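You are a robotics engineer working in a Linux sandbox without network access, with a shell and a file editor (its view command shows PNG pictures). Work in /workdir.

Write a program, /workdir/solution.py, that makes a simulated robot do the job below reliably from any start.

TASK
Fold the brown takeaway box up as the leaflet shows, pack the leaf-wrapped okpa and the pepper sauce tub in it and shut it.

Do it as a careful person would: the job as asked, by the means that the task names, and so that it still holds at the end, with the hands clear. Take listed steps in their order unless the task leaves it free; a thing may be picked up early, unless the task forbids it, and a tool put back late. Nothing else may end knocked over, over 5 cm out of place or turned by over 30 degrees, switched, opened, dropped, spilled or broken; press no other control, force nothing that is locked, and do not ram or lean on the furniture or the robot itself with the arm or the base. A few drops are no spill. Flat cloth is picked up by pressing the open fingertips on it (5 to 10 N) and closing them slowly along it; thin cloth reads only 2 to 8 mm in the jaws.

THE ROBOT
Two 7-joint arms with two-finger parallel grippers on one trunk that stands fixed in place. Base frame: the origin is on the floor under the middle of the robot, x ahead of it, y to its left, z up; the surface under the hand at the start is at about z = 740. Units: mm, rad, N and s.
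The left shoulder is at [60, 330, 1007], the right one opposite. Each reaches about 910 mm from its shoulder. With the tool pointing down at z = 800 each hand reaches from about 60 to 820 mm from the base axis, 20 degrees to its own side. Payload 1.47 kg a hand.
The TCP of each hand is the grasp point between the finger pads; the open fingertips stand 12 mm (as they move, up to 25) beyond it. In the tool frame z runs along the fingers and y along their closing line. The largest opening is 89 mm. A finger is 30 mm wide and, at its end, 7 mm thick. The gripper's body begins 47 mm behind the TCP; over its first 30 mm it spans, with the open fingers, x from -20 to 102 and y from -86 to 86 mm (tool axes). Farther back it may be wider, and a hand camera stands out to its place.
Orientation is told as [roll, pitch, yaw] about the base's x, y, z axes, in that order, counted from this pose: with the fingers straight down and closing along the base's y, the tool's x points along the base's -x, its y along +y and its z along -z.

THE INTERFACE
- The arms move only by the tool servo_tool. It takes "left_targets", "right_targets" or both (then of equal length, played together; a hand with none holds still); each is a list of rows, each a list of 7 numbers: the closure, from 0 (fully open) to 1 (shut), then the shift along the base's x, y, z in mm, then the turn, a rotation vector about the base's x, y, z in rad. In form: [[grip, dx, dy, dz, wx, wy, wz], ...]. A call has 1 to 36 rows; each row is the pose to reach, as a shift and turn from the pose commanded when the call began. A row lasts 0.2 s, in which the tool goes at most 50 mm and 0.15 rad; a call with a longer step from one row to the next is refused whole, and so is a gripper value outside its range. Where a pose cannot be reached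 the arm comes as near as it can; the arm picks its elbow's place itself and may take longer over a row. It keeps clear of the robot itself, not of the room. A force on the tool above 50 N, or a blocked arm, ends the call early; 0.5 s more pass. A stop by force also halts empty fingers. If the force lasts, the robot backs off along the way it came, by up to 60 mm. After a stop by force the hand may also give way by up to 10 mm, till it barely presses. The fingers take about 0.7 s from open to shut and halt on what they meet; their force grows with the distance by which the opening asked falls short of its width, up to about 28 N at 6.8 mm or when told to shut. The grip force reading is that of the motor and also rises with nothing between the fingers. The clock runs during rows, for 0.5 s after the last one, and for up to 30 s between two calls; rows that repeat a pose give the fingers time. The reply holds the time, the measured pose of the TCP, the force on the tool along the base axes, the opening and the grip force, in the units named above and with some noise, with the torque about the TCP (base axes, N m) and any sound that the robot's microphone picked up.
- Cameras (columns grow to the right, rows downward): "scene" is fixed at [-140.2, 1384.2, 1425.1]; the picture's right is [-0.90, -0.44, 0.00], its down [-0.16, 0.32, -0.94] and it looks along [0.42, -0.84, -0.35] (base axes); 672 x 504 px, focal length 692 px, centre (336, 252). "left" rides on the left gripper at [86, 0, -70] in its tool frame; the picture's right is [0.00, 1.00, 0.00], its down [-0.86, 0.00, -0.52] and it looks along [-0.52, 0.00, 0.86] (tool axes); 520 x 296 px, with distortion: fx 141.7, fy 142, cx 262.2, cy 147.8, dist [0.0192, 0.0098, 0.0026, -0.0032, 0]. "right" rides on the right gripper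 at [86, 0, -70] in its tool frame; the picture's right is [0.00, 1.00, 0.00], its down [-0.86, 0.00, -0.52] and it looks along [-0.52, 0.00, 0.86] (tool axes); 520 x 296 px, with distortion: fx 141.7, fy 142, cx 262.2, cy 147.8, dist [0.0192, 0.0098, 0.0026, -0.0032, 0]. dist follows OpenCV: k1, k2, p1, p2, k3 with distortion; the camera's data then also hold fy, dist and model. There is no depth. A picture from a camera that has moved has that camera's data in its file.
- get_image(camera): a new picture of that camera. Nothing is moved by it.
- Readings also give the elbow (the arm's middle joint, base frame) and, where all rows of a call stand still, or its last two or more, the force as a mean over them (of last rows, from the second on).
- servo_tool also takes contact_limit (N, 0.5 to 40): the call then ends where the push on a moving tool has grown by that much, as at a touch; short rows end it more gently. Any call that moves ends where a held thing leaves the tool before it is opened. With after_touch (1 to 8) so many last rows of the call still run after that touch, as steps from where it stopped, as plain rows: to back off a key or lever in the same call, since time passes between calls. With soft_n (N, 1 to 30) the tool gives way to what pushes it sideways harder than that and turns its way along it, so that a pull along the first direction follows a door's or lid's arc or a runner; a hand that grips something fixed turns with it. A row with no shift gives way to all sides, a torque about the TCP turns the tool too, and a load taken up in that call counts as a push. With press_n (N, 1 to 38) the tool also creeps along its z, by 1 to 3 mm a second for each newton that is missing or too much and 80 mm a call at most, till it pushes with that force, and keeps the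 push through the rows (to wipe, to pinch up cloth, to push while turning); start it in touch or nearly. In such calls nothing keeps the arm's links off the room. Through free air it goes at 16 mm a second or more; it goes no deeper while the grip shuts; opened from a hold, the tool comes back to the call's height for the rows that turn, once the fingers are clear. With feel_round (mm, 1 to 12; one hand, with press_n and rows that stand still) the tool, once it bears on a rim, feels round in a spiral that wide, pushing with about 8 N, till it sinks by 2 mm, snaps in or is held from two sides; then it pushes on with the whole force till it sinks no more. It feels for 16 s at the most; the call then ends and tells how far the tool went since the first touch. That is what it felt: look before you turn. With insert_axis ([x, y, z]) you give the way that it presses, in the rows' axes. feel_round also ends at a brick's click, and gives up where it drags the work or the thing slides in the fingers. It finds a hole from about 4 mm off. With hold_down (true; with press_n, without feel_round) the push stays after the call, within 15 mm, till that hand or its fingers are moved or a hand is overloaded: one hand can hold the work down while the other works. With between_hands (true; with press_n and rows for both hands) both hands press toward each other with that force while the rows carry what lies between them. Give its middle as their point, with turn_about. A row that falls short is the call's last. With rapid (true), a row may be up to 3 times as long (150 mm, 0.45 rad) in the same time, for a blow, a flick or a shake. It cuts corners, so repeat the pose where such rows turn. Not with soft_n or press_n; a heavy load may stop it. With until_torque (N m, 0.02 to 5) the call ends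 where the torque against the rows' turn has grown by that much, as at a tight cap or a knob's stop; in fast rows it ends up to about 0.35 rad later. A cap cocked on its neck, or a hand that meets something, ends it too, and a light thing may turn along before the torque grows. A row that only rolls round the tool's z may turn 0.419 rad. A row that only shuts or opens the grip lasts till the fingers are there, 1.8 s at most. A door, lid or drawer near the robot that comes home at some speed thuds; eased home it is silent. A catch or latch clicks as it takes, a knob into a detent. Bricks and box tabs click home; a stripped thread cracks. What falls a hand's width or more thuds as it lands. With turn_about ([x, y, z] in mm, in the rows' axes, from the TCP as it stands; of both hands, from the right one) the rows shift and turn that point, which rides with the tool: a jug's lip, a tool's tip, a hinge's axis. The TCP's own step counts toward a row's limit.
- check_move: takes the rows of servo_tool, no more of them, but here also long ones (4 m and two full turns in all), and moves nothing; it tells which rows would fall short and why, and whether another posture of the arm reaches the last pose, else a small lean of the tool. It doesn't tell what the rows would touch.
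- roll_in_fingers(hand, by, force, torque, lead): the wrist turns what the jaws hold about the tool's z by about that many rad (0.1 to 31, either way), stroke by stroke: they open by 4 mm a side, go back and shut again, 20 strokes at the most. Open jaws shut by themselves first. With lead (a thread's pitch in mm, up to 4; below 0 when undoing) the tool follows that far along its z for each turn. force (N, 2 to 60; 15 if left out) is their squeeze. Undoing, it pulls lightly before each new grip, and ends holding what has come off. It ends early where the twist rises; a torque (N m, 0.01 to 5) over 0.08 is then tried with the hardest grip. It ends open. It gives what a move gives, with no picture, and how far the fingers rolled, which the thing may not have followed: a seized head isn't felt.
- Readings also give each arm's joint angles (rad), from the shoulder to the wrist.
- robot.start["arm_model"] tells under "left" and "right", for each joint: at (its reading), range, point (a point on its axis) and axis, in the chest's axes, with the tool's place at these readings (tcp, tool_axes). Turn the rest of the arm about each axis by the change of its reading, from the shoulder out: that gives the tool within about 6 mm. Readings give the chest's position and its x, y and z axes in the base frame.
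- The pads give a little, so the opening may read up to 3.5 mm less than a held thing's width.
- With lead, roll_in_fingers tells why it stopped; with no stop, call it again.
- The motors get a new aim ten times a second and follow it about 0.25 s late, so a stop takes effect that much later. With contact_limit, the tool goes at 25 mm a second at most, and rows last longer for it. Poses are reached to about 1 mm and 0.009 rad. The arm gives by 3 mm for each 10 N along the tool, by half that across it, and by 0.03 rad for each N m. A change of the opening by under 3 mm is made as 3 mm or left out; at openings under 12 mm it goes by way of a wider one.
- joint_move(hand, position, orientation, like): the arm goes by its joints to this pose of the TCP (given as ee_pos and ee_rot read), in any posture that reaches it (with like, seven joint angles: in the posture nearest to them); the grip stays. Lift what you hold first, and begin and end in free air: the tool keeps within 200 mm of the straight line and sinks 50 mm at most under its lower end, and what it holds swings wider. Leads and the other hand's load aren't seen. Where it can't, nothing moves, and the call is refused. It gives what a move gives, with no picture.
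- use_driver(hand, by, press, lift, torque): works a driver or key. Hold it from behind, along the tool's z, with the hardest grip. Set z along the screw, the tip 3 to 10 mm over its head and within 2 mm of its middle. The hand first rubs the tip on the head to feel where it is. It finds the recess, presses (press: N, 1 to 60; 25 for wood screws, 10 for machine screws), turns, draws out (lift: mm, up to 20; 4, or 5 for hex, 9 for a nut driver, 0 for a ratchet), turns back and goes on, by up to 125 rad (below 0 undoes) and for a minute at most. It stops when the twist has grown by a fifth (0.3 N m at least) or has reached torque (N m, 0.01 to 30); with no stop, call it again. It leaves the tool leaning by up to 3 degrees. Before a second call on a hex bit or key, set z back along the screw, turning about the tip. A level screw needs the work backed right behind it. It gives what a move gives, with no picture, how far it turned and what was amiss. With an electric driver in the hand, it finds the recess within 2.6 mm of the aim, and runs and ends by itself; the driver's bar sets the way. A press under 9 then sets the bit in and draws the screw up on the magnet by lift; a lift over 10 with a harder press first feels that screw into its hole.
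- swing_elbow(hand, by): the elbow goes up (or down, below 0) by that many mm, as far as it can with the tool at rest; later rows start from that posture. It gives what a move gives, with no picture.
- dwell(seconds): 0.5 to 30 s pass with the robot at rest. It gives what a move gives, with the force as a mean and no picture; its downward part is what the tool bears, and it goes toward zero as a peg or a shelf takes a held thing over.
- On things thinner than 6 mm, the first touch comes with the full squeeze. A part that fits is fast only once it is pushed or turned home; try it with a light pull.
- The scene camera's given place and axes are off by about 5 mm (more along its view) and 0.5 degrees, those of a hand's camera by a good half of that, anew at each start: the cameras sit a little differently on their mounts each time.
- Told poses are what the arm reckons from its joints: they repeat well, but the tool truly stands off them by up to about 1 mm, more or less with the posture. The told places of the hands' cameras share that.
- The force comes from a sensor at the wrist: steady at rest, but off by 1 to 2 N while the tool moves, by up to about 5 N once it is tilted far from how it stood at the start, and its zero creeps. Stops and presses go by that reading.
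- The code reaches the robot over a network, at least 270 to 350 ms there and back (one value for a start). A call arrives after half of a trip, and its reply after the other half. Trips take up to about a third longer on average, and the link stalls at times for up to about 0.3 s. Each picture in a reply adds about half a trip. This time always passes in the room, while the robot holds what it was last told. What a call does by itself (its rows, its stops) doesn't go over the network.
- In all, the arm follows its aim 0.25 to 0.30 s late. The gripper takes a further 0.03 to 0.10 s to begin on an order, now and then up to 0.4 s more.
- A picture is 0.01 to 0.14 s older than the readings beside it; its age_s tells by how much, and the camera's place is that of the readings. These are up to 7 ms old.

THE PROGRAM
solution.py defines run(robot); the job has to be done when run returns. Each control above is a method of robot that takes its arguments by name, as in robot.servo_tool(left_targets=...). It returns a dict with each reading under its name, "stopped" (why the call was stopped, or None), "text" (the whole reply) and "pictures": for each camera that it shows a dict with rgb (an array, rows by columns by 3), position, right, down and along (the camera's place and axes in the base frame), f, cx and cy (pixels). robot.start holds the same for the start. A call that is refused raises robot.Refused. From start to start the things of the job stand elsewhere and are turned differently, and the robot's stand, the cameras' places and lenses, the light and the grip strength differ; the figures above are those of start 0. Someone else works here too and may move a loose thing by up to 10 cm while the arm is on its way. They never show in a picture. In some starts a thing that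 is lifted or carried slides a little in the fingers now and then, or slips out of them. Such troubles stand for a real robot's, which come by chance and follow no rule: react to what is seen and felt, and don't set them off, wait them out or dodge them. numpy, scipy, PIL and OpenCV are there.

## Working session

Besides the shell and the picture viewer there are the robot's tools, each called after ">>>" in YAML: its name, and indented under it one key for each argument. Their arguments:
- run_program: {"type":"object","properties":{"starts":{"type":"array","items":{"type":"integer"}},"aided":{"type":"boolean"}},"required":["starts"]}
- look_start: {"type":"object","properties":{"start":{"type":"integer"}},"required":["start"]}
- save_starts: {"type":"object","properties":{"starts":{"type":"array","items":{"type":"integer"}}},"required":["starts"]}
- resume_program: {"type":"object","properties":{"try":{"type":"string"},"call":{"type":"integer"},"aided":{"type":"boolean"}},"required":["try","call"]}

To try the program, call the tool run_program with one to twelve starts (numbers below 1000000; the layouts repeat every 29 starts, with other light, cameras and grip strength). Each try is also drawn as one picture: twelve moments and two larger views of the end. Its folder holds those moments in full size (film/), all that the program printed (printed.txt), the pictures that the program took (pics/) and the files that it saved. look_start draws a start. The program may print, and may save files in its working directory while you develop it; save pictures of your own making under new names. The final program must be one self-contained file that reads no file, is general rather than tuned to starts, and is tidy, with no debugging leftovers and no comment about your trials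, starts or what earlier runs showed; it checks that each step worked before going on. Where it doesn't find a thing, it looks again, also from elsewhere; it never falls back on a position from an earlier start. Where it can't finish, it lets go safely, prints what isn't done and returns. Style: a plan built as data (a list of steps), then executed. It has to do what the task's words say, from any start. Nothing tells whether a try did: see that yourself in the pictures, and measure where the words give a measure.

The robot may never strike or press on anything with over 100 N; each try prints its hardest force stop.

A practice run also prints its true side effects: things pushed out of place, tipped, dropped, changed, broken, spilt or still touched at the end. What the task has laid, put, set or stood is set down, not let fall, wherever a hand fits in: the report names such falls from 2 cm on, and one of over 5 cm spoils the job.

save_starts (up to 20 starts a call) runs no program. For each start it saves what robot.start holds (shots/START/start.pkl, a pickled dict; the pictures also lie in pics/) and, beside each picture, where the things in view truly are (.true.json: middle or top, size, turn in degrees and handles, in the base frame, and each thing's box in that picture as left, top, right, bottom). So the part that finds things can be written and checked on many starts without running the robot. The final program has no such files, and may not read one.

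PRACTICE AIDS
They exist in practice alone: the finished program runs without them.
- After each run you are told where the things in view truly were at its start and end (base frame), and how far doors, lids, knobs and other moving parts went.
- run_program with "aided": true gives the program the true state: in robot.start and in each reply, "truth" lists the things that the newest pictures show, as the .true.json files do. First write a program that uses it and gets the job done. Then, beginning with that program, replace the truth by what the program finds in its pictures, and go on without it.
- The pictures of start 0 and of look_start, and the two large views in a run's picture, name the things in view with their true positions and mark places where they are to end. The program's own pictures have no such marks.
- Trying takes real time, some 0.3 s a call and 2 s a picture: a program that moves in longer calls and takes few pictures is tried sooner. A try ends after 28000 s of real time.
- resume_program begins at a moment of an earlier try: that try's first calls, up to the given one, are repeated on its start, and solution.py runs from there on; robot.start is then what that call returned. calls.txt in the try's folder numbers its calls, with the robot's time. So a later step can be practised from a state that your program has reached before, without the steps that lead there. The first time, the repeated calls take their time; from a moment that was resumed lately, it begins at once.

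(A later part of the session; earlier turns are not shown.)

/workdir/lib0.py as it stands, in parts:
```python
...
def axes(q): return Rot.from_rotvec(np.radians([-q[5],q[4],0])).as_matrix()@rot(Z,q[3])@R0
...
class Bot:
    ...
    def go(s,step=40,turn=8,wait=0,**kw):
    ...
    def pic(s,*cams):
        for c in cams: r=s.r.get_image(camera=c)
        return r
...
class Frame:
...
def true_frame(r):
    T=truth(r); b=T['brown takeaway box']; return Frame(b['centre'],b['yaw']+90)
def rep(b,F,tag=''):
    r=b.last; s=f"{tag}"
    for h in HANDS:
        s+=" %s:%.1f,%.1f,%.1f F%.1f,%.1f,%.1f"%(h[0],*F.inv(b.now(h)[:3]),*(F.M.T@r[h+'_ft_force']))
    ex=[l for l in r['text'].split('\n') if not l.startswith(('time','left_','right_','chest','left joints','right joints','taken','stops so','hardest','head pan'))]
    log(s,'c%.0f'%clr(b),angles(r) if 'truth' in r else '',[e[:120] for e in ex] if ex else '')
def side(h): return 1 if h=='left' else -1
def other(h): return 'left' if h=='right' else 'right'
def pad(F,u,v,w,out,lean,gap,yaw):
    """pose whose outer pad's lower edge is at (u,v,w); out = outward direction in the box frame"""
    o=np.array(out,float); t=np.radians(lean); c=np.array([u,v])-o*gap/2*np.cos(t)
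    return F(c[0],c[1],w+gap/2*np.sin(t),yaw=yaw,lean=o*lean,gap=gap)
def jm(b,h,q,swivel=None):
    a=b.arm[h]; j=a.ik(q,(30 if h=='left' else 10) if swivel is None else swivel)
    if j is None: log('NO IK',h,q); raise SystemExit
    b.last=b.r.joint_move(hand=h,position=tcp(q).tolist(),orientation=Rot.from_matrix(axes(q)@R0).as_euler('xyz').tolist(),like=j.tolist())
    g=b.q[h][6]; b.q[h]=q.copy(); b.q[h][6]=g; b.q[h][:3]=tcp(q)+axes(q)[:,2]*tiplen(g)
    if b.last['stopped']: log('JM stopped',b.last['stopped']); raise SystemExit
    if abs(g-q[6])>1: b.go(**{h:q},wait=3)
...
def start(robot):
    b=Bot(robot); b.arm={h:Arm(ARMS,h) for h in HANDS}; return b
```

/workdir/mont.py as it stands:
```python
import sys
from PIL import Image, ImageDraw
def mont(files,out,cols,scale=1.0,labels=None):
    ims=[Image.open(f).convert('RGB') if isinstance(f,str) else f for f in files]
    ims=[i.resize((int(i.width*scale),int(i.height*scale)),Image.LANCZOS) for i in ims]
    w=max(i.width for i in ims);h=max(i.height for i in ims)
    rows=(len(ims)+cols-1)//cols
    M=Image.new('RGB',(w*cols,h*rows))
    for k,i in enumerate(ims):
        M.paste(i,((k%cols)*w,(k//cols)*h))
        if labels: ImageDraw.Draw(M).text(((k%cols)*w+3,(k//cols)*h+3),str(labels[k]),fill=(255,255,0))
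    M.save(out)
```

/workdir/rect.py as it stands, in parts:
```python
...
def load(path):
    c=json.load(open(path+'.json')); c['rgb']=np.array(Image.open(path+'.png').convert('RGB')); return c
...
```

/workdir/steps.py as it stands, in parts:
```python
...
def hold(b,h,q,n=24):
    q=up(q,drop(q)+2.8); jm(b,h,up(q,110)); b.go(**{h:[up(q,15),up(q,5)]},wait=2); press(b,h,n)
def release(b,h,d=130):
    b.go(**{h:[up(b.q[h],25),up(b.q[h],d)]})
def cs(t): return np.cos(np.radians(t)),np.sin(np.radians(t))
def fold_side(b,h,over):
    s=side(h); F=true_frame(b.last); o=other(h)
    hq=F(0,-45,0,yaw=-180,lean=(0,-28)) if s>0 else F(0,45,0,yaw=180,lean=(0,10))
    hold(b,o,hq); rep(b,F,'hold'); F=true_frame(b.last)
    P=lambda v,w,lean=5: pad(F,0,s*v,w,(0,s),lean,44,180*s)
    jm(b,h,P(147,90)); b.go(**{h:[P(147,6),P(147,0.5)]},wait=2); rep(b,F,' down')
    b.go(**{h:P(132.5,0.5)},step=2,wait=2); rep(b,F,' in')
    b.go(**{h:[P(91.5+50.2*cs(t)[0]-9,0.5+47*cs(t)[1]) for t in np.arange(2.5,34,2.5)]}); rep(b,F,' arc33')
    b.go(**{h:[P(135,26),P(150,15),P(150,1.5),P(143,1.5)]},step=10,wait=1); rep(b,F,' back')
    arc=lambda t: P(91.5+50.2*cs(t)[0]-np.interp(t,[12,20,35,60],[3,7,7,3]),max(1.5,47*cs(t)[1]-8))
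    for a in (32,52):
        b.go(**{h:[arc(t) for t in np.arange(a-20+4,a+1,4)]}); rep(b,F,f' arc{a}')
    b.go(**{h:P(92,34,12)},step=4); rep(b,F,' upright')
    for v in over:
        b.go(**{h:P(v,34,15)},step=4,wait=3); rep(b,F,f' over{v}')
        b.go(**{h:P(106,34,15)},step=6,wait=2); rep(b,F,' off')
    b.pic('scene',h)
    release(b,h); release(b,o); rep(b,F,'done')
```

```bash
cd /workdir
python3 - <<'E'
s=open('/workdir/steps.py').read()
s=s[:s.index('def fold_side')]
s+='''
def dwell(b,t): b.last=b.r.dwell(seconds=t)
def fold_flap(b,h,F,c,o,L,yaw,over,r=40,lean2=28):
    c=np.array(c,float); o=np.array(o,float)
    P=lambda d,w,lean=5,gap=44: pad(F,*(c+o*d),w,o,lean,gap,yaw)
    jm(b,h,P(L+5,90)); b.go(**{h:[P(L+5,6),P(L+5,0.5)]},wait=2)
    b.go(**{h:P(L-9,0.5)},step=2,wait=2); rep(b,F,' in')
    b.go(**{h:[P(L*cs(t)[0]-9,0.5+(L-3)*cs(t)[1]) for t in np.arange(2.5,36,2.5)]}); rep(b,F,' arc35')
    b.go(**{h:[P(L-7,L*.52),P(L+8,15),P(L+8,1.5),P(L+1,1.5)]},step=10,wait=1); rep(b,F,' back')
    arc=lambda t: P(L*cs(t)[0]-np.interp(t,[12,20,35,60],[3,7,7,3]),max(1.5,(L-3)*cs(t)[1]-8))
    b.go(**{h:[arc(t) for t in np.arange(16,53,4)]}); rep(b,F,f' arc52')
    A=lambda t: P(r*cs(t)[0]+1.4*cs(t)[1],1.4+r*cs(t)[1]-1.4*cs(t)[0],np.interp(t,[70,120],[5,lean2]))
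    b.go(**{h:[A(t) for t in np.linspace(70,over,12)]}); dwell(b,9); rep(b,F,' over')
    b.go(**{h:[A(t) for t in np.linspace(over,over*0.5,6)]},wait=1); rep(b,F,' off')
    release(b,h)
def fold_side(b,h):
    s=side(h); F=true_frame(b.last); o=other(h)
    hq=F(0,-45,0,yaw=-180,lean=(0,-28)) if s>0 else F(0,45,0,yaw=180,lean=(0,10))
    hold(b,o,hq); rep(b,F,'hold'); F=true_frame(b.last)
    fold_flap(b,h,F,(0,s*91.5),(0,s),50.2,180*s,130)
    release(b,o); rep(b,F,'done')
def pinch_side(b,h,F,u=0):
    s=side(h); Q=lambda v,w,gap: F(u,s*v,w,yaw=180*s,gap=gap)
    jm(b,h,Q(97,130,50)); b.go(**{h:Q(97,16,50)},wait=1); b.go(**{h:[Q(95,16,30),Q(93,16,16),Q(91.5,16,0)]},wait=4); rep(b,F,'pinch')
def unpinch(b,h):
    q=b.q[h].copy(); q[6]=50; b.go(**{h:q},wait=3); release(b,h)
def fold_ear(b,h,F,k,sig=77,over=152,first=True):
    s=side(h); c,n_=cs(sig); e=np.array([0,s*c,n_]); n=np.array([0,-s*n_,c]); U=np.array([k,0,0.]); o=np.array([k*73.2,s*91.5,1.4])
    def E(a,m,z=22,r=40,back=0):
        ca,sa=cs(a); p=o+e*z+(U*ca+n*sa)*r+(U*sa-n*ca)*(1.4+back)+U*15+n*14*m
        return F(*p,yaw=180*s,lean=(0,s*(90-sig)))
    (jm(b,h,E(0,-1,110,back=10)) if first else b.go(**{h:E(0,-1,110,back=10)}))
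    b.go(**{h:[E(0,-1,back=10)]}); 
    b.go(**{h:[E(a,-1) for a in range(0,91,10)]+[E(a,1) for a in np.linspace(90,over,8)]},step=8); dwell(b,8); rep(b,F,' ear')
    b.go(**{h:[E(a,1) for a in np.linspace(over,100,4)]+[E(100,1,110)]}); rep(b,F,' off')
def fold_ears(b,h):
    o=other(h); F=true_frame(b.last); pinch_side(b,o,F); F=true_frame(b.last)
    fold_ear(b,h,F,-1); fold_ear(b,h,F,1,first=False)
    release(b,h,40); unpinch(b,o); rep(b,F,'done')
'''
open('/workdir/steps.py','w').write(s)
E
cat > e.py <<'E'
def run(robot):
    b=start(robot); F=true_frame(b.last)
    jm(b,'left',F(0,200,200,yaw=180))
    fold_side(b,'left')
    b.go(right=F(0,-170,130,yaw=-180,lean=(0,-10)))
    fold_side(b,'right')
    b.go(right=F(0,-170,150,yaw=-180,lean=(0,-10)))
    fold_ears(b,'right')
    b.go(left=F(0,170,150,yaw=180))
    fold_ears(b,'left')
    b.pic('scene','left')
E
./B
```

```text
(no output)
```

>>> run_program:
  starts: [20]
  aided: true

```text
start 20: the program ran to its end; ended at 140 s after 50 calls; force stops 0; side effects: order box left side is still touched; picture: runs/018_start20/film.png
truly, at the start (base frame, mm): brown takeaway box middle [411.0, 222.0, 741.0], turned -59.0 degrees; leaf-wrapped okpa middle [367.0, -87.0, 765.0], turned -25.0 degrees; brown takeaway box inside top [412.0, 223.0, 743.0], turned -59.0 degrees; pepper sauce tub middle [326.0, -164.0, 764.0], turned -28.0 degrees; serving board middle [347.0, -124.0, 744.0], turned -28.0 degrees; brown takeaway box right front ear middle [383.0, 69.0, 741.0], turned to -0.0 degrees (shut 90.0, open 0.0); box leaflet middle [703.0, -167.0, 873.0], turned -86.0 degrees; brown takeaway box right side middle [471.0, 122.0, 741.0], turned to 0.0 degrees (shut 90.0, open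 0.0); brown takeaway box front wall middle [323.0, 170.0, 741.0], turned to -0.0 degrees (shut 90.0, open 0.0); brown takeaway box back wall middle [498.0, 275.0, 741.0], turned to -0.0 degrees (shut 90.0, open 0.0); brown takeaway box left side middle [350.0, 322.0, 741.0], turned to 0.0 degrees (shut 90.0, open 0.0); brown takeaway box wall top middle [299.0, 155.0, 741.0], turned to -0.0 degrees (shut 90.0, open 0.0); brown takeaway box left front ear middle [263.0, 269.0, 741.0], turned to -0.0 degrees (shut 90.0, open 0.0); brown takeaway box left back ear middle [437.0, 374.0, 741.0], turned to 0.0 degrees (shut 90.0, open 0.0); brown takeaway box inner wall middle [275.0, 140.0, 741.0], turned to -0.0 degrees (shut 90.0, open 0.0); brown takeaway box right back ear middle [557.0, 175.0, 741.0], turned to 0.0 degrees (shut 90.0, open 0.0)
truly, at the end (base frame, mm): brown takeaway box middle [416.0, 223.0, 742.0], turned -58.0 degrees; leaf-wrapped okpa middle [367.0, -87.0, 765.0], turned -25.0 degrees; brown takeaway box inside top [418.0, 224.0, 743.0], turned -58.0 degrees; pepper sauce tub middle [326.0, -164.0, 764.0], turned -28.0 degrees; brown takeaway box left side middle [368.0, 300.0, 767.0], turned to 90.0 degrees (shut 90.0, open 0.0); brown takeaway box left front ear middle [281.0, 246.0, 767.0], turned to -0.0 degrees (shut 90.0, open 0.0); brown takeaway box left back ear middle [454.0, 354.0, 766.0], turned to 0.0 degrees (shut 90.0, open 0.0); brown takeaway box right back ear middle [555.0, 191.0, 765.0], turned to 0.1 degrees (shut 90.0, open 0.0); brown takeaway box front wall middle [330.0, 169.0, 742.0], turned to 0.0 degrees (shut 90.0, open 0.0); brown takeaway box back wall middle [503.0, 277.0, 741.0], turned to 0.1 degrees (shut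 90.0, open 0.0); brown takeaway box right lid wing middle [643.0, 239.0, 742.0], turned to 0.0 degrees (shut 90.0, open 0.0); brown takeaway box right side middle [469.0, 137.0, 765.0], turned to 68.1 degrees (shut 90.0, open 0.0); brown takeaway box wall top middle [306.0, 154.0, 742.0], turned to -0.0 degrees (shut 90.0, open 0.0); brown takeaway box right front ear middle [390.0, 119.0, 776.0], turned to 81.9 degrees (shut 90.0, open 0.0); brown takeaway box inner wall middle [282.0, 139.0, 742.0], turned to -0.0 degrees (shut 90.0, open 0.0); brown takeaway box lid middle [585.0, 328.0, 742.0], turned to -0.0 degrees (shut 90.0, open 0.0)
truly, parts that move: brown takeaway box right front ear turns from 90 (shut) to 0 (open) degrees: -0 at the start, -0 to 138.9 on the way, 81.9 at the end; brown takeaway box right side turns from 90 (shut) to 0 (open) degrees: 0 at the start, 0 to 127.7 on the way, 68.1 at the end; brown takeaway box front wall turns from 90 (shut) to 0 (open) degrees: -0 at the start, -0 to -0 on the way, 0 at the end; brown takeaway box back wall turns from 90 (shut) to 0 (open) degrees: -0 at the start, -0 to 0.1 on the way, 0.1 at the end; brown takeaway box left side turns from 90 (shut) to 0 (open) degrees: 0 at the start, 0 to 124.4 on the way, 90 at the end; brown takeaway box wall top turns from 90 (shut) to 0 (open) degrees: -0 at the start, -0 to -0 on the way, -0 at the end; brown takeaway box left front ear turns from 90 (shut) to 0 (open) degrees: -0 at the start, -0 to -0 on the way, -0 at the end; brown takeaway box left back ear turns from 90 (shut) to 0 (open) degrees: 0 at the start, 0 to 0 on the way, 0 at the end
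```

```bash
cd /workdir && ./L
```

```text
/workdir/runs/018_start20/
hold l:-0.4,199.8,200.5 F0.4,0.3,-0.1 r:2.4,-44.2,3.3 F-8.5,-3.8,23.3 c236  box=412,224,741,-59,t0 
 in l:0.2,116.6,2.5 F0.2,14.5,5.3 r:1.5,-45.9,3.4 F-7.1,-3.4,22.6 c90  box=413,224,741,-59,t0 
 arc35 l:-0.2,106.9,29.6 F0.8,13.0,3.1 r:2.2,-47.0,3.2 F-6.5,-4.6,22.6 c80 LS=33 box=414,223,741,-58,t0 
 back l:-0.2,121.0,3.1 F-0.0,0.1,0.4 r:2.3,-47.0,3.2 F-6.4,-4.2,22.5 c97 LS=9 box=414,223,741,-58,t0 
 arc52 l:0.2,99.9,32.6 F0.3,11.0,4.9 r:2.6,-47.2,3.2 F-6.0,-4.6,22.3 c73 LS=47 box=414,223,741,-58,t0 
 over l:1.3,48.2,44.4 F0.4,2.1,2.9 r:2.8,-47.0,3.2 F-5.3,-4.1,22.1 c52 LS=124 box=414,223,741,-58,t0 
 off l:0.0,87.8,39.4 F-0.3,0.3,-0.3 r:2.9,-47.3,3.5 F-4.9,-3.7,22.0 c61 LS=73 box=414,223,741,-58,t0 
done l:0.5,87.7,168.3 F0.1,0.6,0.0 r:-1.6,-46.6,118.7 F-0.1,-0.1,0.3 c61 LS=73 box=413,222,742,-58,t0 
hold l:1.0,43.6,3.1 F-8.1,6.9,26.3 r:-5.2,-168.9,130.2 F-0.1,0.2,0.2 c156 LS=73 box=415,221,741,-59,t0 
 in l:-0.5,45.2,3.2 F-6.6,5.5,24.0 r:0.1,-118.3,2.2 F-2.1,-8.0,1.7 c61 LS=73 box=415,221,741,-59,t0 
 arc35 l:-0.2,45.5,3.0 F-5.8,5.6,23.7 r:0.3,-109.9,28.4 F-1.6,-8.8,0.8 c49 LS=73 RS=32 box=416,222,741,-58,t0 
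 back l:0.0,45.4,3.0 F-5.3,5.1,23.3 r:-0.3,-121.1,3.0 F-0.2,0.4,-0.3 c65 LS=73 RS=10 box=416,222,741,-58,t0 
 arc52 l:0.2,45.5,3.0 F-5.0,5.5,23.0 r:0.0,-103.9,31.9 F-2.5,-8.3,2.6 c43 LS=73 RS=46 box=416,222,741,-58,t0 
 over l:0.7,45.1,2.9 F-4.2,4.9,21.9 r:0.2,-47.0,45.1 F0.5,-1.5,2.4 c18 LS=73 RS=128 box=416,222,741,-58,t0 
 off l:0.8,45.0,2.9 F-4.1,4.3,21.4 r:-0.1,-87.1,38.8 F-0.5,-0.2,0.1 c27 LS=73 RS=75 box=416,222,741,-58,t0 
done l:-3.2,47.7,128.1 F-0.3,0.7,-0.5 r:1.0,-88.1,168.4 F-0.4,0.3,-0.2 c31 LS=73 RS=75 box=416,222,741,-58,t0 
pinch l:0.2,91.1,16.6 F-2.0,3.4,13.0 r:-7.6,-167.1,150.6 F-0.4,0.3,-0.3 c162 LS=90 RS=75 box=416,223,741,-58,t0 
 ear l:-0.2,90.3,16.4 F-0.4,1.2,4.6 r:-53.2,-62.7,30.7 F-0.6,0.5,-0.1 c65 LS=90 RFE=139 RS=68 box=416,223,742,-58,t0 
 off l:-0.4,90.5,16.4 F-1.0,1.7,5.1 r:-82.2,-64.1,121.4 F-0.9,0.1,-0.3 c91 LS=90 RFE=82 RS=68 box=416,223,742,-58,t0 
time: 139.4
left_ee_pos: [367.7, 299.5, 781.0]
left_ee_rot: [0.002, 0.005, -2.583]
left_ft_force: [-1.2, 0.1, 4.1]
left_ft_torque: [0.15, -0.26, 0.03]
left_finger_gap: 2.8
left_finger_force: 24.9
left_joint angles: [1.108, -0.239, -1.108, 2.806, -0.476, 0.485, 0.997]
left_elbow: [80.9, 393.0, 1297.0]
right_ee_pos: [592.1, 163.5, 866.5]
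right_ee_rot: [-0.229, 0.0, -2.585]
right_ft_force: [0.0, -0.2, -0.6]
right_ft_torque: [0.04, 0.0, -0.01]
right_finger_gap: 0.0
right_finger_force: 22.1
right_joint angles: [0.588, 1.25, 0.414, 0.415, -0.168, 1.466, 0.178]
right_elbow: [291.9, -150.0, 1054.1]
right hand out of reach, approached as far as the arm can: row 6 (row 6: the arm is stretched; short by 11.0 mm and 0.0 rad)
right joints allow a turn about the tool's z of: [2.967, -3.316]
chest position: [-0.1, -0.0, 1007.0]
chest axes: [[1.0, 0.0, 0.0], [0.0, 1.0, 0.0001], [0.0, -0.0001, 1.0]]
head pan, tilt: [0.199, 1.038]
```

```bash
cd /workdir && cat > lay.py <<'E'
import json,glob,numpy as np
def things(s):
    T={}
    for f in glob.glob(f'/workdir/shots/{s}/pics/*.true.json'):
        for t in json.load(open(f))['things']: T[t['name']]=t
    return T
def poly(t):
    a=np.radians(t['yaw']); M=np.array([[np.cos(a),-np.sin(a)],[np.sin(a),np.cos(a)]]); w,d=t['size'][:2]
    return np.array(t['centre'][:2])+(np.array([[-1,-1],[1,-1],[1,1],[-1,1]])*[w/2,d/2])@M.T
if __name__=='__main__':
  for s in range(29):
    T=things(s); b=T['brown takeaway box']; o=f"{s:2d} box {b['centre'][0]:.0f},{b['centre'][1]:.0f},{b['yaw']+90:.0f}"
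    for n in ('serving board','box leaflet'):
        if n in T:
            p=poly(T[n]); p=p[np.argsort(-p[:,1])[:2]]; o+=f" | {n[-5:]} "+' '.join('%d,%d'%tuple(x) for x in p)
    for n in ('leaf-wrapped okpa','pepper sauce tub'):
        if n in T: o+=" | %d,%d,%d"%(*T[n]['centre'][:2],T[n]['yaw'])
    print(o,[n for n in T if not n.startswith(('brown','serving','box','leaf','pepper'))])
E
python3 lay.py; python3 -c "
from mont import *
import glob
f=sorted(glob.glob('runs/018_start20/film/*'))
mont([f[i] for i in (4,7,10,11)],'v/a.png',2,0.9)"
```

```text
 0 box 492,151,9 | board 399,-19 574,-60 | 509,-132,-100 | 424,-113,-103 []
 1 box 605,177,121 | board 518,-54 398,-174 | aflet 786,30 971,-22 | 551,-208,-132 | 490,-146,-135 []
 2 box 504,182,25 | board 455,-42 615,-124 | 459,-139,66 | 537,-179,63 []
 3 box 533,140,40 | board 375,-25 542,-92 | 466,-154,-109 | 386,-121,-112 []
 4 box 435,120,60 | board 390,-154 528,-269 | aflet 717,-16 901,-73 | 437,-304,-127 | 370,-248,-130 []
 5 box 537,27,-2 | board 547,-158 377,-167 | 465,-211,6 | 469,-298,3 []
 6 box 364,241,-9 | board 411,73 251,-8 | aflet 630,100 823,90 | 407,-24,-60 | 330,-64,-63 []
 7 box 480,283,80 | board 278,-38 457,-45 | aflet 649,126 829,57 | 323,-125,91 | 410,-128,88 []
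 8 box 487,133,31 | board 481,-119 309,-172 | aflet 637,-111 828,-138 | 380,-239,110 | 463,-214,107 []
 9 box 428,228,33 | board 533,-7 354,-20 | aflet 824,26 631,23 | 408,-102,97 | 495,-96,94 []
10 box 539,119,-1 | board 444,-128 612,-151 | 510,-270,175 | 522,-184,172 []
11 box 401,245,-4 | board 359,81 193,11 | aflet 497,30 690,27 | 271,-49,116 | 352,-15,113 []
12 box 466,180,18 | board 378,-61 543,-102 | 428,-210,169 | 450,-125,166 []
13 box 441,136,-11 | board 244,-79 423,-97 | 283,-168,87 | 370,-178,84 []
14 box 521,270,-6 | board 387,10 556,-7 | aflet 890,116 700,83 | 467,-46,-3 | 458,-133,-6 []
15 box 471,168,-19 | board 309,-17 439,-126 | 344,-108,-37 | 288,-175,-40 []
16 box 406,77,85 | 502,-212,-78 | 416,-226,-81 []
17 box 471,73,9 | board 317,-170 479,-249 | aflet 611,-125 802,-155 | 323,-268,67 | 402,-306,64 []
18 box 515,93,20 | board 542,-118 387,-190 | 486,-198,28 | 522,-277,25 []
19 box 362,29,-5 | board 339,-132 484,-238 | aflet 601,-145 794,-152 | 396,-279,-123 | 325,-228,-126 []
20 box 411,222,31 | board 314,-4 464,-84 | aflet 784,49 592,35 | 367,-87,-25 | 326,-164,-28 []
21 box 535,137,13 | board 401,-72 283,-194 | aflet 593,-130 786,-140 | 437,-225,-131 | 375,-165,-134 []
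22 box 507,116,-18 | board 479,-69 613,-190 | aflet 830,-80 1017,-127 | 459,-165,51 | 524,-223,48 []
23 box 443,226,-15 | board 462,38 315,-46 | 455,-119,-147 | 412,-43,-150 []
24 box 379,38,1 | board 368,-133 211,-200 | aflet 643,-143 827,-200 | 309,-212,26 | 342,-292,23 []
25 box 392,147,3 | board 402,-27 225,-58 | aflet 471,-5 664,-12 | 288,-135,103 | 373,-119,100 []
26 box 415,167,-11 | board 324,-1 497,-51 | 429,-120,-103 | 345,-96,-106 []
27 box 439,40,12 | board 433,-131 282,-208 | aflet 723,-108 540,-168 | 380,-212,30 | 420,-290,27 []
28 box 430,87,-2 | board 413,-141 250,-187 | aflet 677,-148 491,-198 | 346,-211,19 | 370,-295,16 []
```

View /workdir/v/a.png

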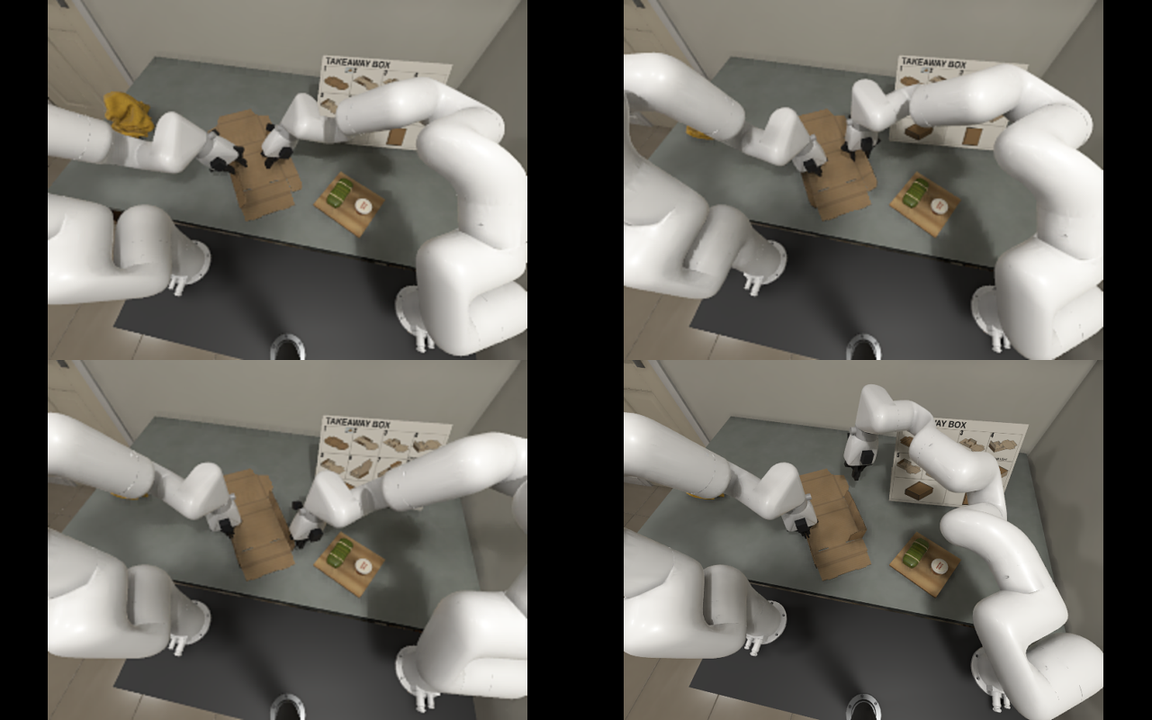

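```bash
cd /workdir && python3 - <<'E'
s=open('/workdir/steps.py').read()
s=s[:s.index('def fold_flap')]
s+='''
def lift_edge(b,h,F,c,o,L,yaw,upto=52):
    c=np.array(c,float); o=np.array(o,float)
    P=lambda d,w,lean=5,gap=44: pad(F,*(c+o*d),w,o,lean,gap,yaw)
    jm(b,h,P(L+5,90)); b.go(**{h:[P(L+5,6),P(L+5,0.5)]},wait=2)
    b.go(**{h:P(L-9,0.5)},step=2,wait=2); rep(b,F,' in')
    b.go(**{h:[P(L*cs(t)[0]-9,0.5+(L-3)*cs(t)[1]) for t in np.arange(2.5,36,2.5)]}); rep(b,F,' arc35')
    b.go(**{h:[P(L-7,L*.52),P(L+8,L*.3),P(L+8,1.5),P(L+1,1.5)]},step=10,wait=1); rep(b,F,' back')
    arc=lambda t: P(L*cs(t)[0]-np.interp(t,[12,20,35,60],[3,7,7,3]),max(1.5,(L-3)*cs(t)[1]-8))
    b.go(**{h:[arc(t) for t in np.arange(16,upto+1,4)]}); rep(b,F,f' arc{upto}')
    return P
def fold_flap(b,h,F,c,o,L,yaw,over,r=40,lean2=28):
    P=lift_edge(b,h,F,c,o,L,yaw)
    A=lambda t: P(r*cs(t)[0]+1.4*cs(t)[1],1.4+r*cs(t)[1]-1.4*cs(t)[0],np.interp(t,[70,120],[5,lean2]))
    b.go(**{h:[A(t) for t in np.linspace(70,over,12)]}); dwell(b,9); rep(b,F,' over')
    b.go(**{h:[A(t) for t in np.linspace(over,over*0.5,6)]},wait=1); rep(b,F,' off')
    release(b,h)
def fold_side(b,h,over=135):
    s=side(h); F=true_frame(b.last); o=other(h)
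    hq=F(0,-45,0,yaw=-180,lean=(0,-28)) if s>0 else F(0,45,0,yaw=180,lean=(0,10))
    hold(b,o,hq); rep(b,F,'hold'); F=true_frame(b.last)
    fold_flap(b,h,F,(0,s*91.5),(0,s),50.2,180*s,over)
    release(b,o); rep(b,F,'done')
def wall_grip(F,s,z,gap,sig=76,u=0): return F(u,s*(91.5+z*cs(sig)[0]),1.4+z*cs(sig)[1],yaw=180*s,lean=(0,s*(90-sig)),gap=gap)
def pinch_side(b,h,F):
    s=side(h); jm(b,h,wall_grip(F,s,130,40)); b.go(**{h:wall_grip(F,s,16,40)},wait=1); b.go(**{h:[wall_grip(F,s,16,g) for g in (30,20,10,0)]},wait=4); rep(b,F,'pinch')
def unpinch(b,h):
    q=b.q[h].copy(); q[6]=30; b.go(**{h:q},wait=3); q=q.copy(); q[:3]-=axes(q)[:,2]*120; b.go(**{h:q})
def shift(b,G):
    F=true_frame(b.last); pinch_side(b,'left',F)
    b.go(left=[wall_grip(F,1,17.5,0),wall_grip(G,1,17.5,0)],step=15,turn=4,wait=2); rep(b,G,'moved'); unpinch(b,'left')
def fold_ear(b,h,F,k,sig=74,over=160,first=True):
    s=side(h); c,n_=cs(sig); e=np.array([0,s*c,n_]); n=np.array([0,-s*n_,c]); U=np.array([k,0,0.]); o=np.array([k*73.2,s*91.5,1.4])
    def E(a,m,z=22,r=40,back=0):
        ca,sa=cs(a); p=o+e*z+(U*ca+n*sa)*r+(U*sa-n*ca)*(1.4+back)+U*15+n*12*m
        return F(*p,yaw=180*s,lean=(0,s*(90-sig)))
    (jm(b,h,E(0,-1,80,back=12)) if first else b.go(**{h:E(0,-1,80,back=12)}))
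    b.go(**{h:[E(0,-1,back=12)]}); 
    b.go(**{h:[E(a,-1) for a in range(0,91,10)]+[E(a,1) for a in np.linspace(90,over,8)]},step=8); dwell(b,8); rep(b,F,' ear')
    b.go(**{h:[E(a,1) for a in np.linspace(over,100,4)]+[E(100,1,80)]}); rep(b,F,' off')
def fold_ears(b,h):
    o=other(h); F=true_frame(b.last); pinch_side(b,o,F); F=true_frame(b.last)
    fold_ear(b,h,F,-1); fold_ear(b,h,F,1,first=False)
    release(b,h,40); unpinch(b,o); rep(b,F,'done')
'''
open('/workdir/steps.py','w').write(s)
E
cat > e.py <<'E'
def run(robot):
    b=start(robot); F=true_frame(b.last)
    jm(b,'left',F(0,200,200,yaw=180))
    fold_side(b,'left')
    b.go(right=F(0,-220,150,yaw=-180,lean=(0,-10)))
    shift(b,Frame((420,230),10)); F=true_frame(b.last)
    fold_side(b,'right',133)
    b.go(right=F(0,-170,150,yaw=-180,lean=(0,-10)))
    fold_ears(b,'right')
    fold_ears(b,'left')
    b.pic('scene','left')
E
./B
```

```text
(no output)
```

>>> run_program:
  starts: [20]
  aided: true

```text
start 20: the program ran to its end; ended at 239 s after 83 calls; force stops 0; side effects: none; picture: runs/019_start20/film.png
truly, at the start (base frame, mm): brown takeaway box middle [411.0, 222.0, 741.0], turned -59.0 degrees; leaf-wrapped okpa middle [367.0, -87.0, 765.0], turned -25.0 degrees; brown takeaway box inside top [412.0, 223.0, 743.0], turned -59.0 degrees; pepper sauce tub middle [326.0, -164.0, 764.0], turned -28.0 degrees; serving board middle [347.0, -124.0, 744.0], turned -28.0 degrees; brown takeaway box right front ear middle [383.0, 69.0, 741.0], turned to -0.0 degrees (shut 90.0, open 0.0); box leaflet middle [703.0, -167.0, 873.0], turned -86.0 degrees; brown takeaway box right side middle [471.0, 122.0, 741.0], turned to 0.0 degrees (shut 90.0, open 0.0); brown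 takeaway box front wall middle [323.0, 170.0, 741.0], turned to -0.0 degrees (shut 90.0, open 0.0); brown takeaway box back wall middle [498.0, 275.0, 741.0], turned to -0.0 degrees (shut 90.0, open 0.0); brown takeaway box left side middle [350.0, 322.0, 741.0], turned to 0.0 degrees (shut 90.0, open 0.0); brown takeaway box wall top middle [299.0, 155.0, 741.0], turned to -0.0 degrees (shut 90.0, open 0.0); brown takeaway box left front ear middle [263.0, 269.0, 741.0], turned to -0.0 degrees (shut 90.0, open 0.0); brown takeaway box left back ear middle [437.0, 374.0, 741.0], turned to 0.0 degrees (shut 90.0, open 0.0); brown takeaway box inner wall middle [275.0, 140.0, 741.0], turned to -0.0 degrees (shut 90.0, open 0.0); brown takeaway box right back ear middle [557.0, 175.0, 741.0], turned to 0.0 degrees (shut 90.0, open 0.0)
truly, at the end (base frame, mm): brown takeaway box middle [420.0, 232.0, 741.0], turned -80.0 degrees; leaf-wrapped okpa middle [367.0, -87.0, 765.0], turned -25.0 degrees; brown takeaway box inside top [422.0, 233.0, 743.0], turned -80.0 degrees; pepper sauce tub middle [326.0, -164.0, 764.0], turned -28.0 degrees; brown takeaway box left back ear middle [480.0, 320.0, 776.0], turned to 88.8 degrees (shut 90.0, open 0.0); brown takeaway box right side middle [438.0, 136.0, 766.0], turned to 75.8 degrees (shut 90.0, open 0.0); brown takeaway box right back ear middle [506.0, 176.0, 773.0], turned to 87.7 degrees (shut 90.0, open 0.0); brown takeaway box right front ear middle [359.0, 151.0, 773.0], turned to 87.1 degrees (shut 90.0, open 0.0); brown takeaway box left side middle [403.0, 333.0, 764.0], turned to 65.4 degrees (shut 90.0, open 0.0); brown takeaway box back wall middle [521.0, 250.0, 742.0], turned to 0.0 degrees (shut 90.0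, open 0.0); brown takeaway box left front ear middle [334.0, 293.0, 776.0], turned to 88.3 degrees (shut 90.0, open 0.0); brown takeaway box left lid wing middle [600.0, 372.0, 742.0], turned to 0.1 degrees (shut 90.0, open 0.0); brown takeaway box lid middle [616.0, 267.0, 742.0], turned to -0.0 degrees (shut 90.0, open 0.0); brown takeaway box front wall middle [320.0, 214.0, 742.0], turned to 0.0 degrees (shut 90.0, open 0.0); brown takeaway box wall top middle [292.0, 209.0, 742.0], turned to -0.0 degrees (shut 90.0, open 0.0); brown takeaway box right lid wing middle [637.0, 163.0, 742.0], turned to 0.1 degrees (shut 90.0, open 0.0)
truly, parts that move: brown takeaway box right front ear turns from 90 (shut) to 0 (open) degrees: -0 at the start, -0 to 149.3 on the way, 87.1 at the end; brown takeaway box right side turns from 90 (shut) to 0 (open) degrees: 0 at the start, 0 to 128.2 on the way, 75.8 at the end; brown takeaway box front wall turns from 90 (shut) to 0 (open) degrees: -0 at the start, -0 to -0 on the way, 0 at the end; brown takeaway box back wall turns from 90 (shut) to 0 (open) degrees: -0 at the start, -0 to 0.3 on the way, 0 at the end; brown takeaway box left side turns from 90 (shut) to 0 (open) degrees: 0 at the start, 0 to 130.7 on the way, 65.4 at the end; brown takeaway box wall top turns from 90 (shut) to 0 (open) degrees: -0 at the start, -0 to -0 on the way, -0 at the end; brown takeaway box left front ear turns from 90 (shut) to 0 (open) degrees: -0 at the start, -0 to 150.9 on the way, 88.3 at the end; brown takeaway box left back ear turns from 90 (shut) to 0 (open) degrees: 0 at the start, 0 to 150.7 on the way, 88.8 at the end
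```

```bash
cd /workdir && ./L | grep -v -E '^ (in|arc|back)'
```

```text
/workdir/runs/019_start20/
hold l:-0.4,199.8,200.5 F0.1,0.4,0.1 r:2.7,-44.5,3.4 F-9.0,-4.4,23.5 c237  box=412,224,741,-59,t0 
 over l:1.0,45.0,42.3 F1.3,1.7,3.2 r:3.1,-47.1,3.4 F-4.7,-4.4,21.9 c49 LS=131 box=414,223,741,-58,t0 
 off l:-0.2,86.1,40.6 F-0.3,0.1,-0.1 r:3.2,-47.0,3.4 F-4.3,-3.8,21.7 c59 LS=77 box=414,223,741,-58,t0 
done l:0.8,85.6,169.3 F0.1,0.8,-0.2 r:-2.1,-46.0,118.9 F-0.2,0.1,0.3 c59 LS=77 box=413,223,741,-59,t0 
pinch l:0.6,95.2,17.5 F-0.2,1.2,2.2 r:-2.4,-219.9,149.5 F0.1,0.3,0.1 c259 LS=76 box=412,223,742,-59,t0 
moved l:-0.3,96.3,17.9 F-0.1,0.5,-0.6 r:68.5,-211.8,149.5 F-0.4,0.2,0.1 c260 LS=76 box=418,231,742,-80,t0 
hold l:0.2,45.1,2.9 F-9.4,4.0,25.5 r:69.8,-213.2,149.8 F-0.3,-0.0,-0.1 c212 LS=76 box=419,230,741,-80,t0 
 over l:2.3,46.7,3.1 F-4.3,3.9,21.8 r:1.0,-46.1,44.4 F0.7,-1.6,2.4 c19 LS=76 RS=128 box=422,232,741,-80,t0 
 off l:2.4,46.7,3.1 F-3.8,3.7,21.5 r:-0.4,-87.1,39.5 F-0.3,0.1,-0.2 c28 LS=76 RS=76 box=422,232,741,-80,t0 
done l:-1.6,46.1,126.7 F-0.3,0.7,0.4 r:1.2,-86.8,169.0 F-0.4,-0.2,-0.2 c28 LS=76 RS=76 box=422,232,741,-80,t0 
pinch l:0.3,95.4,17.6 F-1.5,0.8,2.8 r:-3.0,-170.4,149.8 F-0.5,-0.0,-0.5 c215 LS=76 RS=76 box=421,232,741,-80,t0 
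 ear l:1.7,95.1,17.4 F-0.5,0.9,4.4 r:-51.6,-71.9,29.8 F-0.7,0.6,-0.1 c103 LS=76 RFE=148 RS=64 box=422,232,741,-80,t0 
 off l:1.6,95.2,17.4 F0.7,0.2,3.9 r:-83.4,-64.2,92.6 F-0.5,-0.1,-0.5 c124 LS=76 RFE=87 RS=64 box=421,232,742,-80,t0 
 ear l:1.5,95.0,17.3 F0.0,0.0,4.2 r:50.9,-71.6,29.7 F-0.4,0.3,0.6 c102 LS=76 RBE=148 RFE=87 RS=64 box=421,232,742,-80,t0 
 off l:1.6,95.0,17.3 F0.5,0.0,3.1 r:82.8,-63.8,92.7 F-0.7,-0.2,-0.2 c123 LS=76 RBE=88 RFE=87 RS=64 box=421,232,742,-80,t0 
done l:0.8,124.7,134.0 F-0.4,-0.0,0.2 r:82.6,-64.0,132.2 F-0.4,-0.2,-0.2 c133 LS=76 RBE=88 RFE=87 RS=64 box=421,232,742,-80,t0 
pinch l:0.6,124.7,133.8 F-0.3,0.4,0.2 r:0.2,-95.2,17.6 F-0.7,0.3,2.0 c159 LS=76 RBE=88 RFE=87 RS=76 box=420,232,741,-80,t0 
 ear l:-50.7,72.1,29.9 F-0.3,0.2,1.0 r:1.2,-95.5,17.5 F0.1,0.5,0.9 c104 LFE=149 LS=65 RBE=88 RFE=87 RS=76 box=421,232,742,-80,t0 
 off l:-82.8,63.9,92.5 F0.3,0.6,-0.2 r:1.1,-95.7,17.5 F-0.5,-0.7,1.8 c125 LFE=88 LS=65 RBE=88 RFE=87 RS=76 box=420,232,741,-80,t0 
 ear l:51.5,71.5,29.7 F-0.3,0.2,0.8 r:1.1,-95.5,17.5 F-0.5,0.7,0.3 c102 LBE=150 LFE=88 LS=66 RBE=88 RFE=87 RS=76 box=420,232,742,-80,t0 
 off l:82.9,63.7,92.2 F-0.2,0.2,0.1 r:1.2,-95.7,17.5 F-1.3,-0.8,2.1 c123 LBE=89 LFE=88 LS=65 RBE=88 RFE=87 RS=76 box=420,232,741,-80,t0 
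done l:82.8,64.4,132.9 F-0.1,0.4,0.0 r:0.3,-124.9,133.4 F-0.9,-0.1,-0.2 c135 LBE=89 LFE=88 LS=65 RBE=88 RFE=87 RS=76 box=420,232,741,-80,t0 
```

```bash
cd /workdir && cat >> steps.py <<'E'
def two(F,outer,inner,yaw):
    """hand closing along u with the pads' lower edges at outer=(u,w) and inner=(u,w)"""
    a,c=np.array(outer,float),np.array(inner,float); d=c-a; m=(a+c)/2
    return F(m[0],0,m[1],yaw=yaw,lean=(-np.degrees(np.arctan2(d[1],d[0])),0),gap=np.hypot(*d))
def roll_front(b,F):
    h='right'; yaw=-270
    def I(u,w,lean=0,gap=50):
        c,s=cs(lean); return two(F,(u-gap*c,w-gap*s),(u,w),yaw)
    b.go(right=[I(-200,150),I(-200,55)])
    path=[I(-165,55),I(-140,66),I(-115,76),I(-90,82)]
    b.go(right=path,step=8); rep(b,F,' up')
    b.go(right=[I(-70,84),I(-55,80,5)],step=5); rep(b,F,' roll1')
    b.go(right=[I(-44,70,12),I(-38,62,18,47)],step=4); rep(b,F,' roll2'); b.pic('right')
    for be,lam in ((0,20),(15,14),(30,8),(45,5),(60,3),(75,1)):
        c,s=cs(be); p=(-69.8+36*c+1.4*s+1,51.4-36*s+1.4*c); g=(p[0]+79)/cs(lam)[0]
        b.go(right=I(*p,lam,g),step=4,wait=2); rep(b,F,f' be{be} gap{b.last["right_finger_gap"]}')
    b.go(right=F(-73.2,0,14,yaw=yaw,gap=0),step=4,wait=5); rep(b,F,f' shut gap{b.last["right_finger_gap"]}')
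    b.go(right=F(-73.2,0,14,yaw=yaw,gap=40),wait=3); rep(b,F,' open'); release(b,h)
E
cat > e.py <<'E'
def run(robot):
    b=start(robot); F=true_frame(b.last); b.q['left'][6]=0
    b.go(left=F(0,125,100,yaw=180,lean=(0,10)))
    b.go(left=[F(0,125,30,yaw=180,lean=(0,10)),F(0,104,30,yaw=180,lean=(0,5))],step=8); dwell(b,4); rep(b,F,'reset')
    b.go(left=[F(0,125,30,yaw=180,lean=(0,10)),F(0,125,130,yaw=180,lean=(0,10))]); rep(b,F,'reset'); F=true_frame(b.last)
    jm(b,'right',F(-190,-60,130,yaw=-270,gap=44))
    hold(b,'left',F(35,0,0,yaw=270,lean=(20,0))); F=true_frame(b.last); rep(b,F,'hold')
    P=lift_edge(b,'right',F,(-76.6,0),(-1,0),105.4,-270,72)
    b.go(right=[P(60,88),P(90,80),P(90,150)]); rep(b,F,'off'); F=true_frame(b.last)
    roll_front(b,F); release(b,'left'); rep(b,F,'done'); b.pic('scene','left','right')
E
./B
```

```text
(no output)
```

>>> resume_program:
  try: "019_start20"
  call: 83
  aided: true

```text
start 20: the program ran to its end; ended at 318 s after 35 calls; force stops 0; side effects: none; picture: runs/020_start20/film.png
truly, at the start (base frame, mm): brown takeaway box middle [411.0, 222.0, 741.0], turned -59.0 degrees; leaf-wrapped okpa middle [367.0, -87.0, 765.0], turned -25.0 degrees; brown takeaway box inside top [412.0, 223.0, 743.0], turned -59.0 degrees; pepper sauce tub middle [326.0, -164.0, 764.0], turned -28.0 degrees; serving board middle [347.0, -124.0, 744.0], turned -28.0 degrees; brown takeaway box right front ear middle [383.0, 69.0, 741.0], turned to -0.0 degrees (shut 90.0, open 0.0); box leaflet middle [703.0, -167.0, 873.0], turned -86.0 degrees; brown takeaway box right side middle [471.0, 122.0, 741.0], turned to 0.0 degrees (shut 90.0, open 0.0); brown takeaway box front wall middle [323.0, 170.0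, 741.0], turned to -0.0 degrees (shut 90.0, open 0.0); brown takeaway box back wall middle [498.0, 275.0, 741.0], turned to -0.0 degrees (shut 90.0, open 0.0); brown takeaway box left side middle [350.0, 322.0, 741.0], turned to 0.0 degrees (shut 90.0, open 0.0); brown takeaway box wall top middle [299.0, 155.0, 741.0], turned to -0.0 degrees (shut 90.0, open 0.0); brown takeaway box left front ear middle [263.0, 269.0, 741.0], turned to -0.0 degrees (shut 90.0, open 0.0); brown takeaway box left back ear middle [437.0, 374.0, 741.0], turned to 0.0 degrees (shut 90.0, open 0.0); brown takeaway box inner wall middle [275.0, 140.0, 741.0], turned to -0.0 degrees (shut 90.0, open 0.0); brown takeaway box right back ear middle [557.0, 175.0, 741.0], turned to 0.0 degrees (shut 90.0, open 0.0)
truly, at the end (base frame, mm): brown takeaway box middle [438.0, 201.0, 741.0], turned -76.0 degrees; leaf-wrapped okpa middle [367.0, -87.0, 765.0], turned -25.0 degrees; brown takeaway box inside top [439.0, 202.0, 743.0], turned -76.0 degrees; pepper sauce tub middle [326.0, -164.0, 764.0], turned -28.0 degrees; brown takeaway box left back ear middle [490.0, 295.0, 777.0], turned to 88.7 degrees (shut 90.0, open 0.0); brown takeaway box right back ear middle [527.0, 151.0, 773.0], turned to 87.6 degrees (shut 90.0, open 0.0); brown takeaway box left front ear middle [347.0, 258.0, 777.0], turned to 88.2 degrees (shut 90.0, open 0.0); brown takeaway box right front ear middle [383.0, 115.0, 773.0], turned to 87.0 degrees (shut 90.0, open 0.0); brown takeaway box back wall middle [536.0, 227.0, 742.0], turned to 0.1 degrees (shut 90.0, open 0.0); brown takeaway box right side middle [462.0, 107.0, 766.0], turned to 75.7 degrees (shut 90.0, open 0.0); brown takeaway box left side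 middle [412.0, 301.0, 764.0], turned to 62.3 degrees (shut 90.0, open 0.0); brown takeaway box front wall middle [339.0, 176.0, 742.0], turned to 0.7 degrees (shut 90.0, open 0.0); brown takeaway box wall top middle [312.0, 169.0, 742.0], turned to -0.6 degrees (shut 90.0, open 0.0); brown takeaway box inner wall middle [285.0, 162.0, 742.0], turned to -0.8 degrees (shut 90.0, open 0.0); brown takeaway box lid middle [630.0, 251.0, 742.0], turned to -0.1 degrees (shut 90.0, open 0.0); brown takeaway box left lid wing middle [606.0, 354.0, 742.0], turned to 0.1 degrees (shut 90.0, open 0.0)
truly, parts that move: brown takeaway box right front ear turns from 90 (shut) to 0 (open) degrees: -0 at the start, -0 to 149.3 on the way, 87 at the end; brown takeaway box right side turns from 90 (shut) to 0 (open) degrees: 0 at the start, 0 to 128.2 on the way, 75.7 at the end; brown takeaway box front wall turns from 90 (shut) to 0 (open) degrees: -0 at the start, -0 to 0.8 on the way, 0.7 at the end; brown takeaway box back wall turns from 90 (shut) to 0 (open) degrees: -0 at the start, -0 to 0.3 on the way, 0.1 at the end; brown takeaway box left side turns from 90 (shut) to 0 (open) degrees: 0 at the start, 0 to 130.7 on the way, 62.3 at the end; brown takeaway box wall top turns from 90 (shut) to 0 (open) degrees: -0 at the start, -0.7 to -0 on the way, -0.6 at the end; brown takeaway box left front ear turns from 90 (shut) to 0 (open) degrees: -0 at the start, -0 to 150.9 on the way, 88.2 at the end; brown takeaway box left back ear turns from 90 (shut) to 0 (open) degrees: 0 at the start, 0 to 150.7 on the way, 88.7 at the end
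```

```bash
cd /workdir && ./L
```

```text
/workdir/runs/020_start20/
reset l:-0.8,103.5,29.9 F-0.1,0.6,0.2 r:0.3,-124.8,133.1 F-0.7,-0.3,-0.2 c147 LBE=89 LFE=88 LS=62 RBE=88 RFE=87 RS=76 box=435,201,741,-75,t0 
reset l:-0.3,125.3,130.1 F0.2,1.1,0.4 r:0.7,-124.9,133.2 F-1.0,-0.1,-0.1 c165 LBE=89 LFE=88 LS=62 RBE=88 RFE=87 RS=76 box=435,201,741,-75,t0 
hold l:34.1,-0.7,3.2 F-6.3,5.7,25.6 r:-191.2,-59.8,130.3 F-0.8,0.0,-0.5 c161 LBE=89 LFE=88 LS=62 RBE=88 RFE=87 RS=76 box=436,201,741,-75,t0 
 in l:36.3,-1.2,3.2 F-2.7,3.5,22.8 r:-156.7,0.2,2.1 F-8.4,-1.5,2.9 c108 LBE=89 LFE=88 LS=62 RBE=88 RFE=87 RS=76 box=438,201,741,-76,t0 
 arc35 l:37.1,-1.6,3.2 F-1.9,2.9,22.6 r:-132.5,-0.5,60.8 F-0.9,-0.1,-0.4 c83 LBE=89 LFE=88 LS=62 RBE=88 RFE=87 RS=76 box=438,201,741,-76,t0 
 back l:37.0,-1.7,3.2 F-1.8,2.8,22.7 r:-161.7,-0.3,3.0 F-0.8,0.0,-0.3 c115 LBE=89 LFE=88 LS=62 RBE=88 RFE=87 RS=76 box=438,201,741,-76,t0 
 arc72 l:37.1,-1.7,3.2 F-2.2,2.7,22.8 r:-84.8,-0.1,91.2 F-0.9,0.1,-0.3 c50 LBE=89 LFE=88 LS=62 RBE=88 RFE=87 RS=76 box=438,201,741,-76,t0 
off l:37.1,-1.7,3.2 F-1.8,2.9,22.7 r:-143.9,-0.4,152.2 F-0.9,0.0,-0.1 c112 LBE=89 LFE=88 LS=62 RBE=88 RFE=87 RS=76 box=438,201,741,-76,t0 
 up l:35.3,-0.8,3.2 F-1.7,2.6,22.4 r:-115.5,0.0,82.4 F-0.6,-0.0,0.0 c61 LBE=89 LFE=88 LS=62 RBE=88 RFE=87 RS=76 box=438,201,741,-76,t0 
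 roll1 l:35.3,-0.8,3.2 F-1.6,2.4,22.6 r:-80.5,-0.7,78.0 F-0.5,-0.5,-0.3 c34 LBE=89 LFE=88 LS=62 RBE=88 RFE=87 RS=76 box=439,201,741,-76,t0 
 roll2 l:35.3,-0.8,3.2 F-1.5,2.4,22.1 r:-60.6,-0.4,54.4 F-0.7,-0.2,-0.1 c26 LBE=89 LFE=88 LS=62 RBE=88 RFE=87 RS=76 box=439,201,741,-76,t0 
 be0 gap50.1 l:35.4,-0.8,3.2 F-1.7,2.3,22.4 r:-56.1,0.0,44.6 F-0.2,0.1,-0.2 c20 LBE=89 LFE=88 LS=62 RBE=88 RFE=87 RS=76 box=439,201,741,-76,t0 
 be15 gap46.8 l:35.4,-0.8,3.2 F-1.3,2.4,22.5 r:-56.3,-0.2,37.7 F-0.6,-0.0,0.0 c13 LBE=89 LFE=88 LS=62 RBE=88 RFE=87 RS=76 box=439,201,741,-76,t0 
 be30 gap42.0 l:35.4,-0.8,3.2 F-1.4,2.3,22.3 r:-58.2,-0.4,31.6 F-0.7,-0.0,0.3 c10 LBE=89 LFE=88 LS=62 RBE=88 RFE=87 RS=76 box=439,201,741,-76,t0 
 be45 gap36.7 l:35.4,-0.9,3.2 F-1.4,2.3,22.4 r:-60.8,0.1,25.3 F-0.5,0.0,-0.1 c13 LBE=89 LFE=88 LS=62 RBE=88 RFE=87 RS=76 box=439,201,741,-76,t0 
 be60 gap30.0 l:35.4,-0.9,3.2 F-1.5,2.2,22.4 r:-64.6,-0.4,20.1 F-0.7,-0.0,0.2 c15 LBE=89 LFE=88 LS=62 RBE=88 RFE=87 RS=76 box=439,201,741,-76,t0 
 be75 gap20.7 l:35.4,-0.9,3.2 F-1.4,2.2,22.3 r:-68.9,-0.2,17.2 F-0.2,-0.1,-0.1 c15 LBE=89 LFE=88 LS=62 RBE=88 RFE=87 RS=76 box=439,201,741,-76,t0 
 shut gap0.0 l:35.5,-0.9,3.2 F-1.5,2.2,22.0 r:-73.8,0.0,14.0 F-0.5,0.0,0.0 c17 LBE=89 LFE=88 LS=62 RBE=88 RFE=87 RS=76 box=439,201,741,-76,t0 
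 open l:35.5,-0.9,3.2 F-1.5,2.1,22.1 r:-73.2,-0.0,14.0 F-0.7,0.1,-0.1 c17 LBE=89 LFE=88 LS=62 RBE=88 RFE=87 RS=76 box=439,201,741,-76,t0 
done l:31.8,0.4,123.9 F0.1,0.6,0.1 r:-73.3,-0.4,143.9 F-0.6,0.4,0.0 c15 LBE=89 LFE=88 LS=62 RBE=88 RFE=87 RS=76 box=438,201,741,-76,t0 
```

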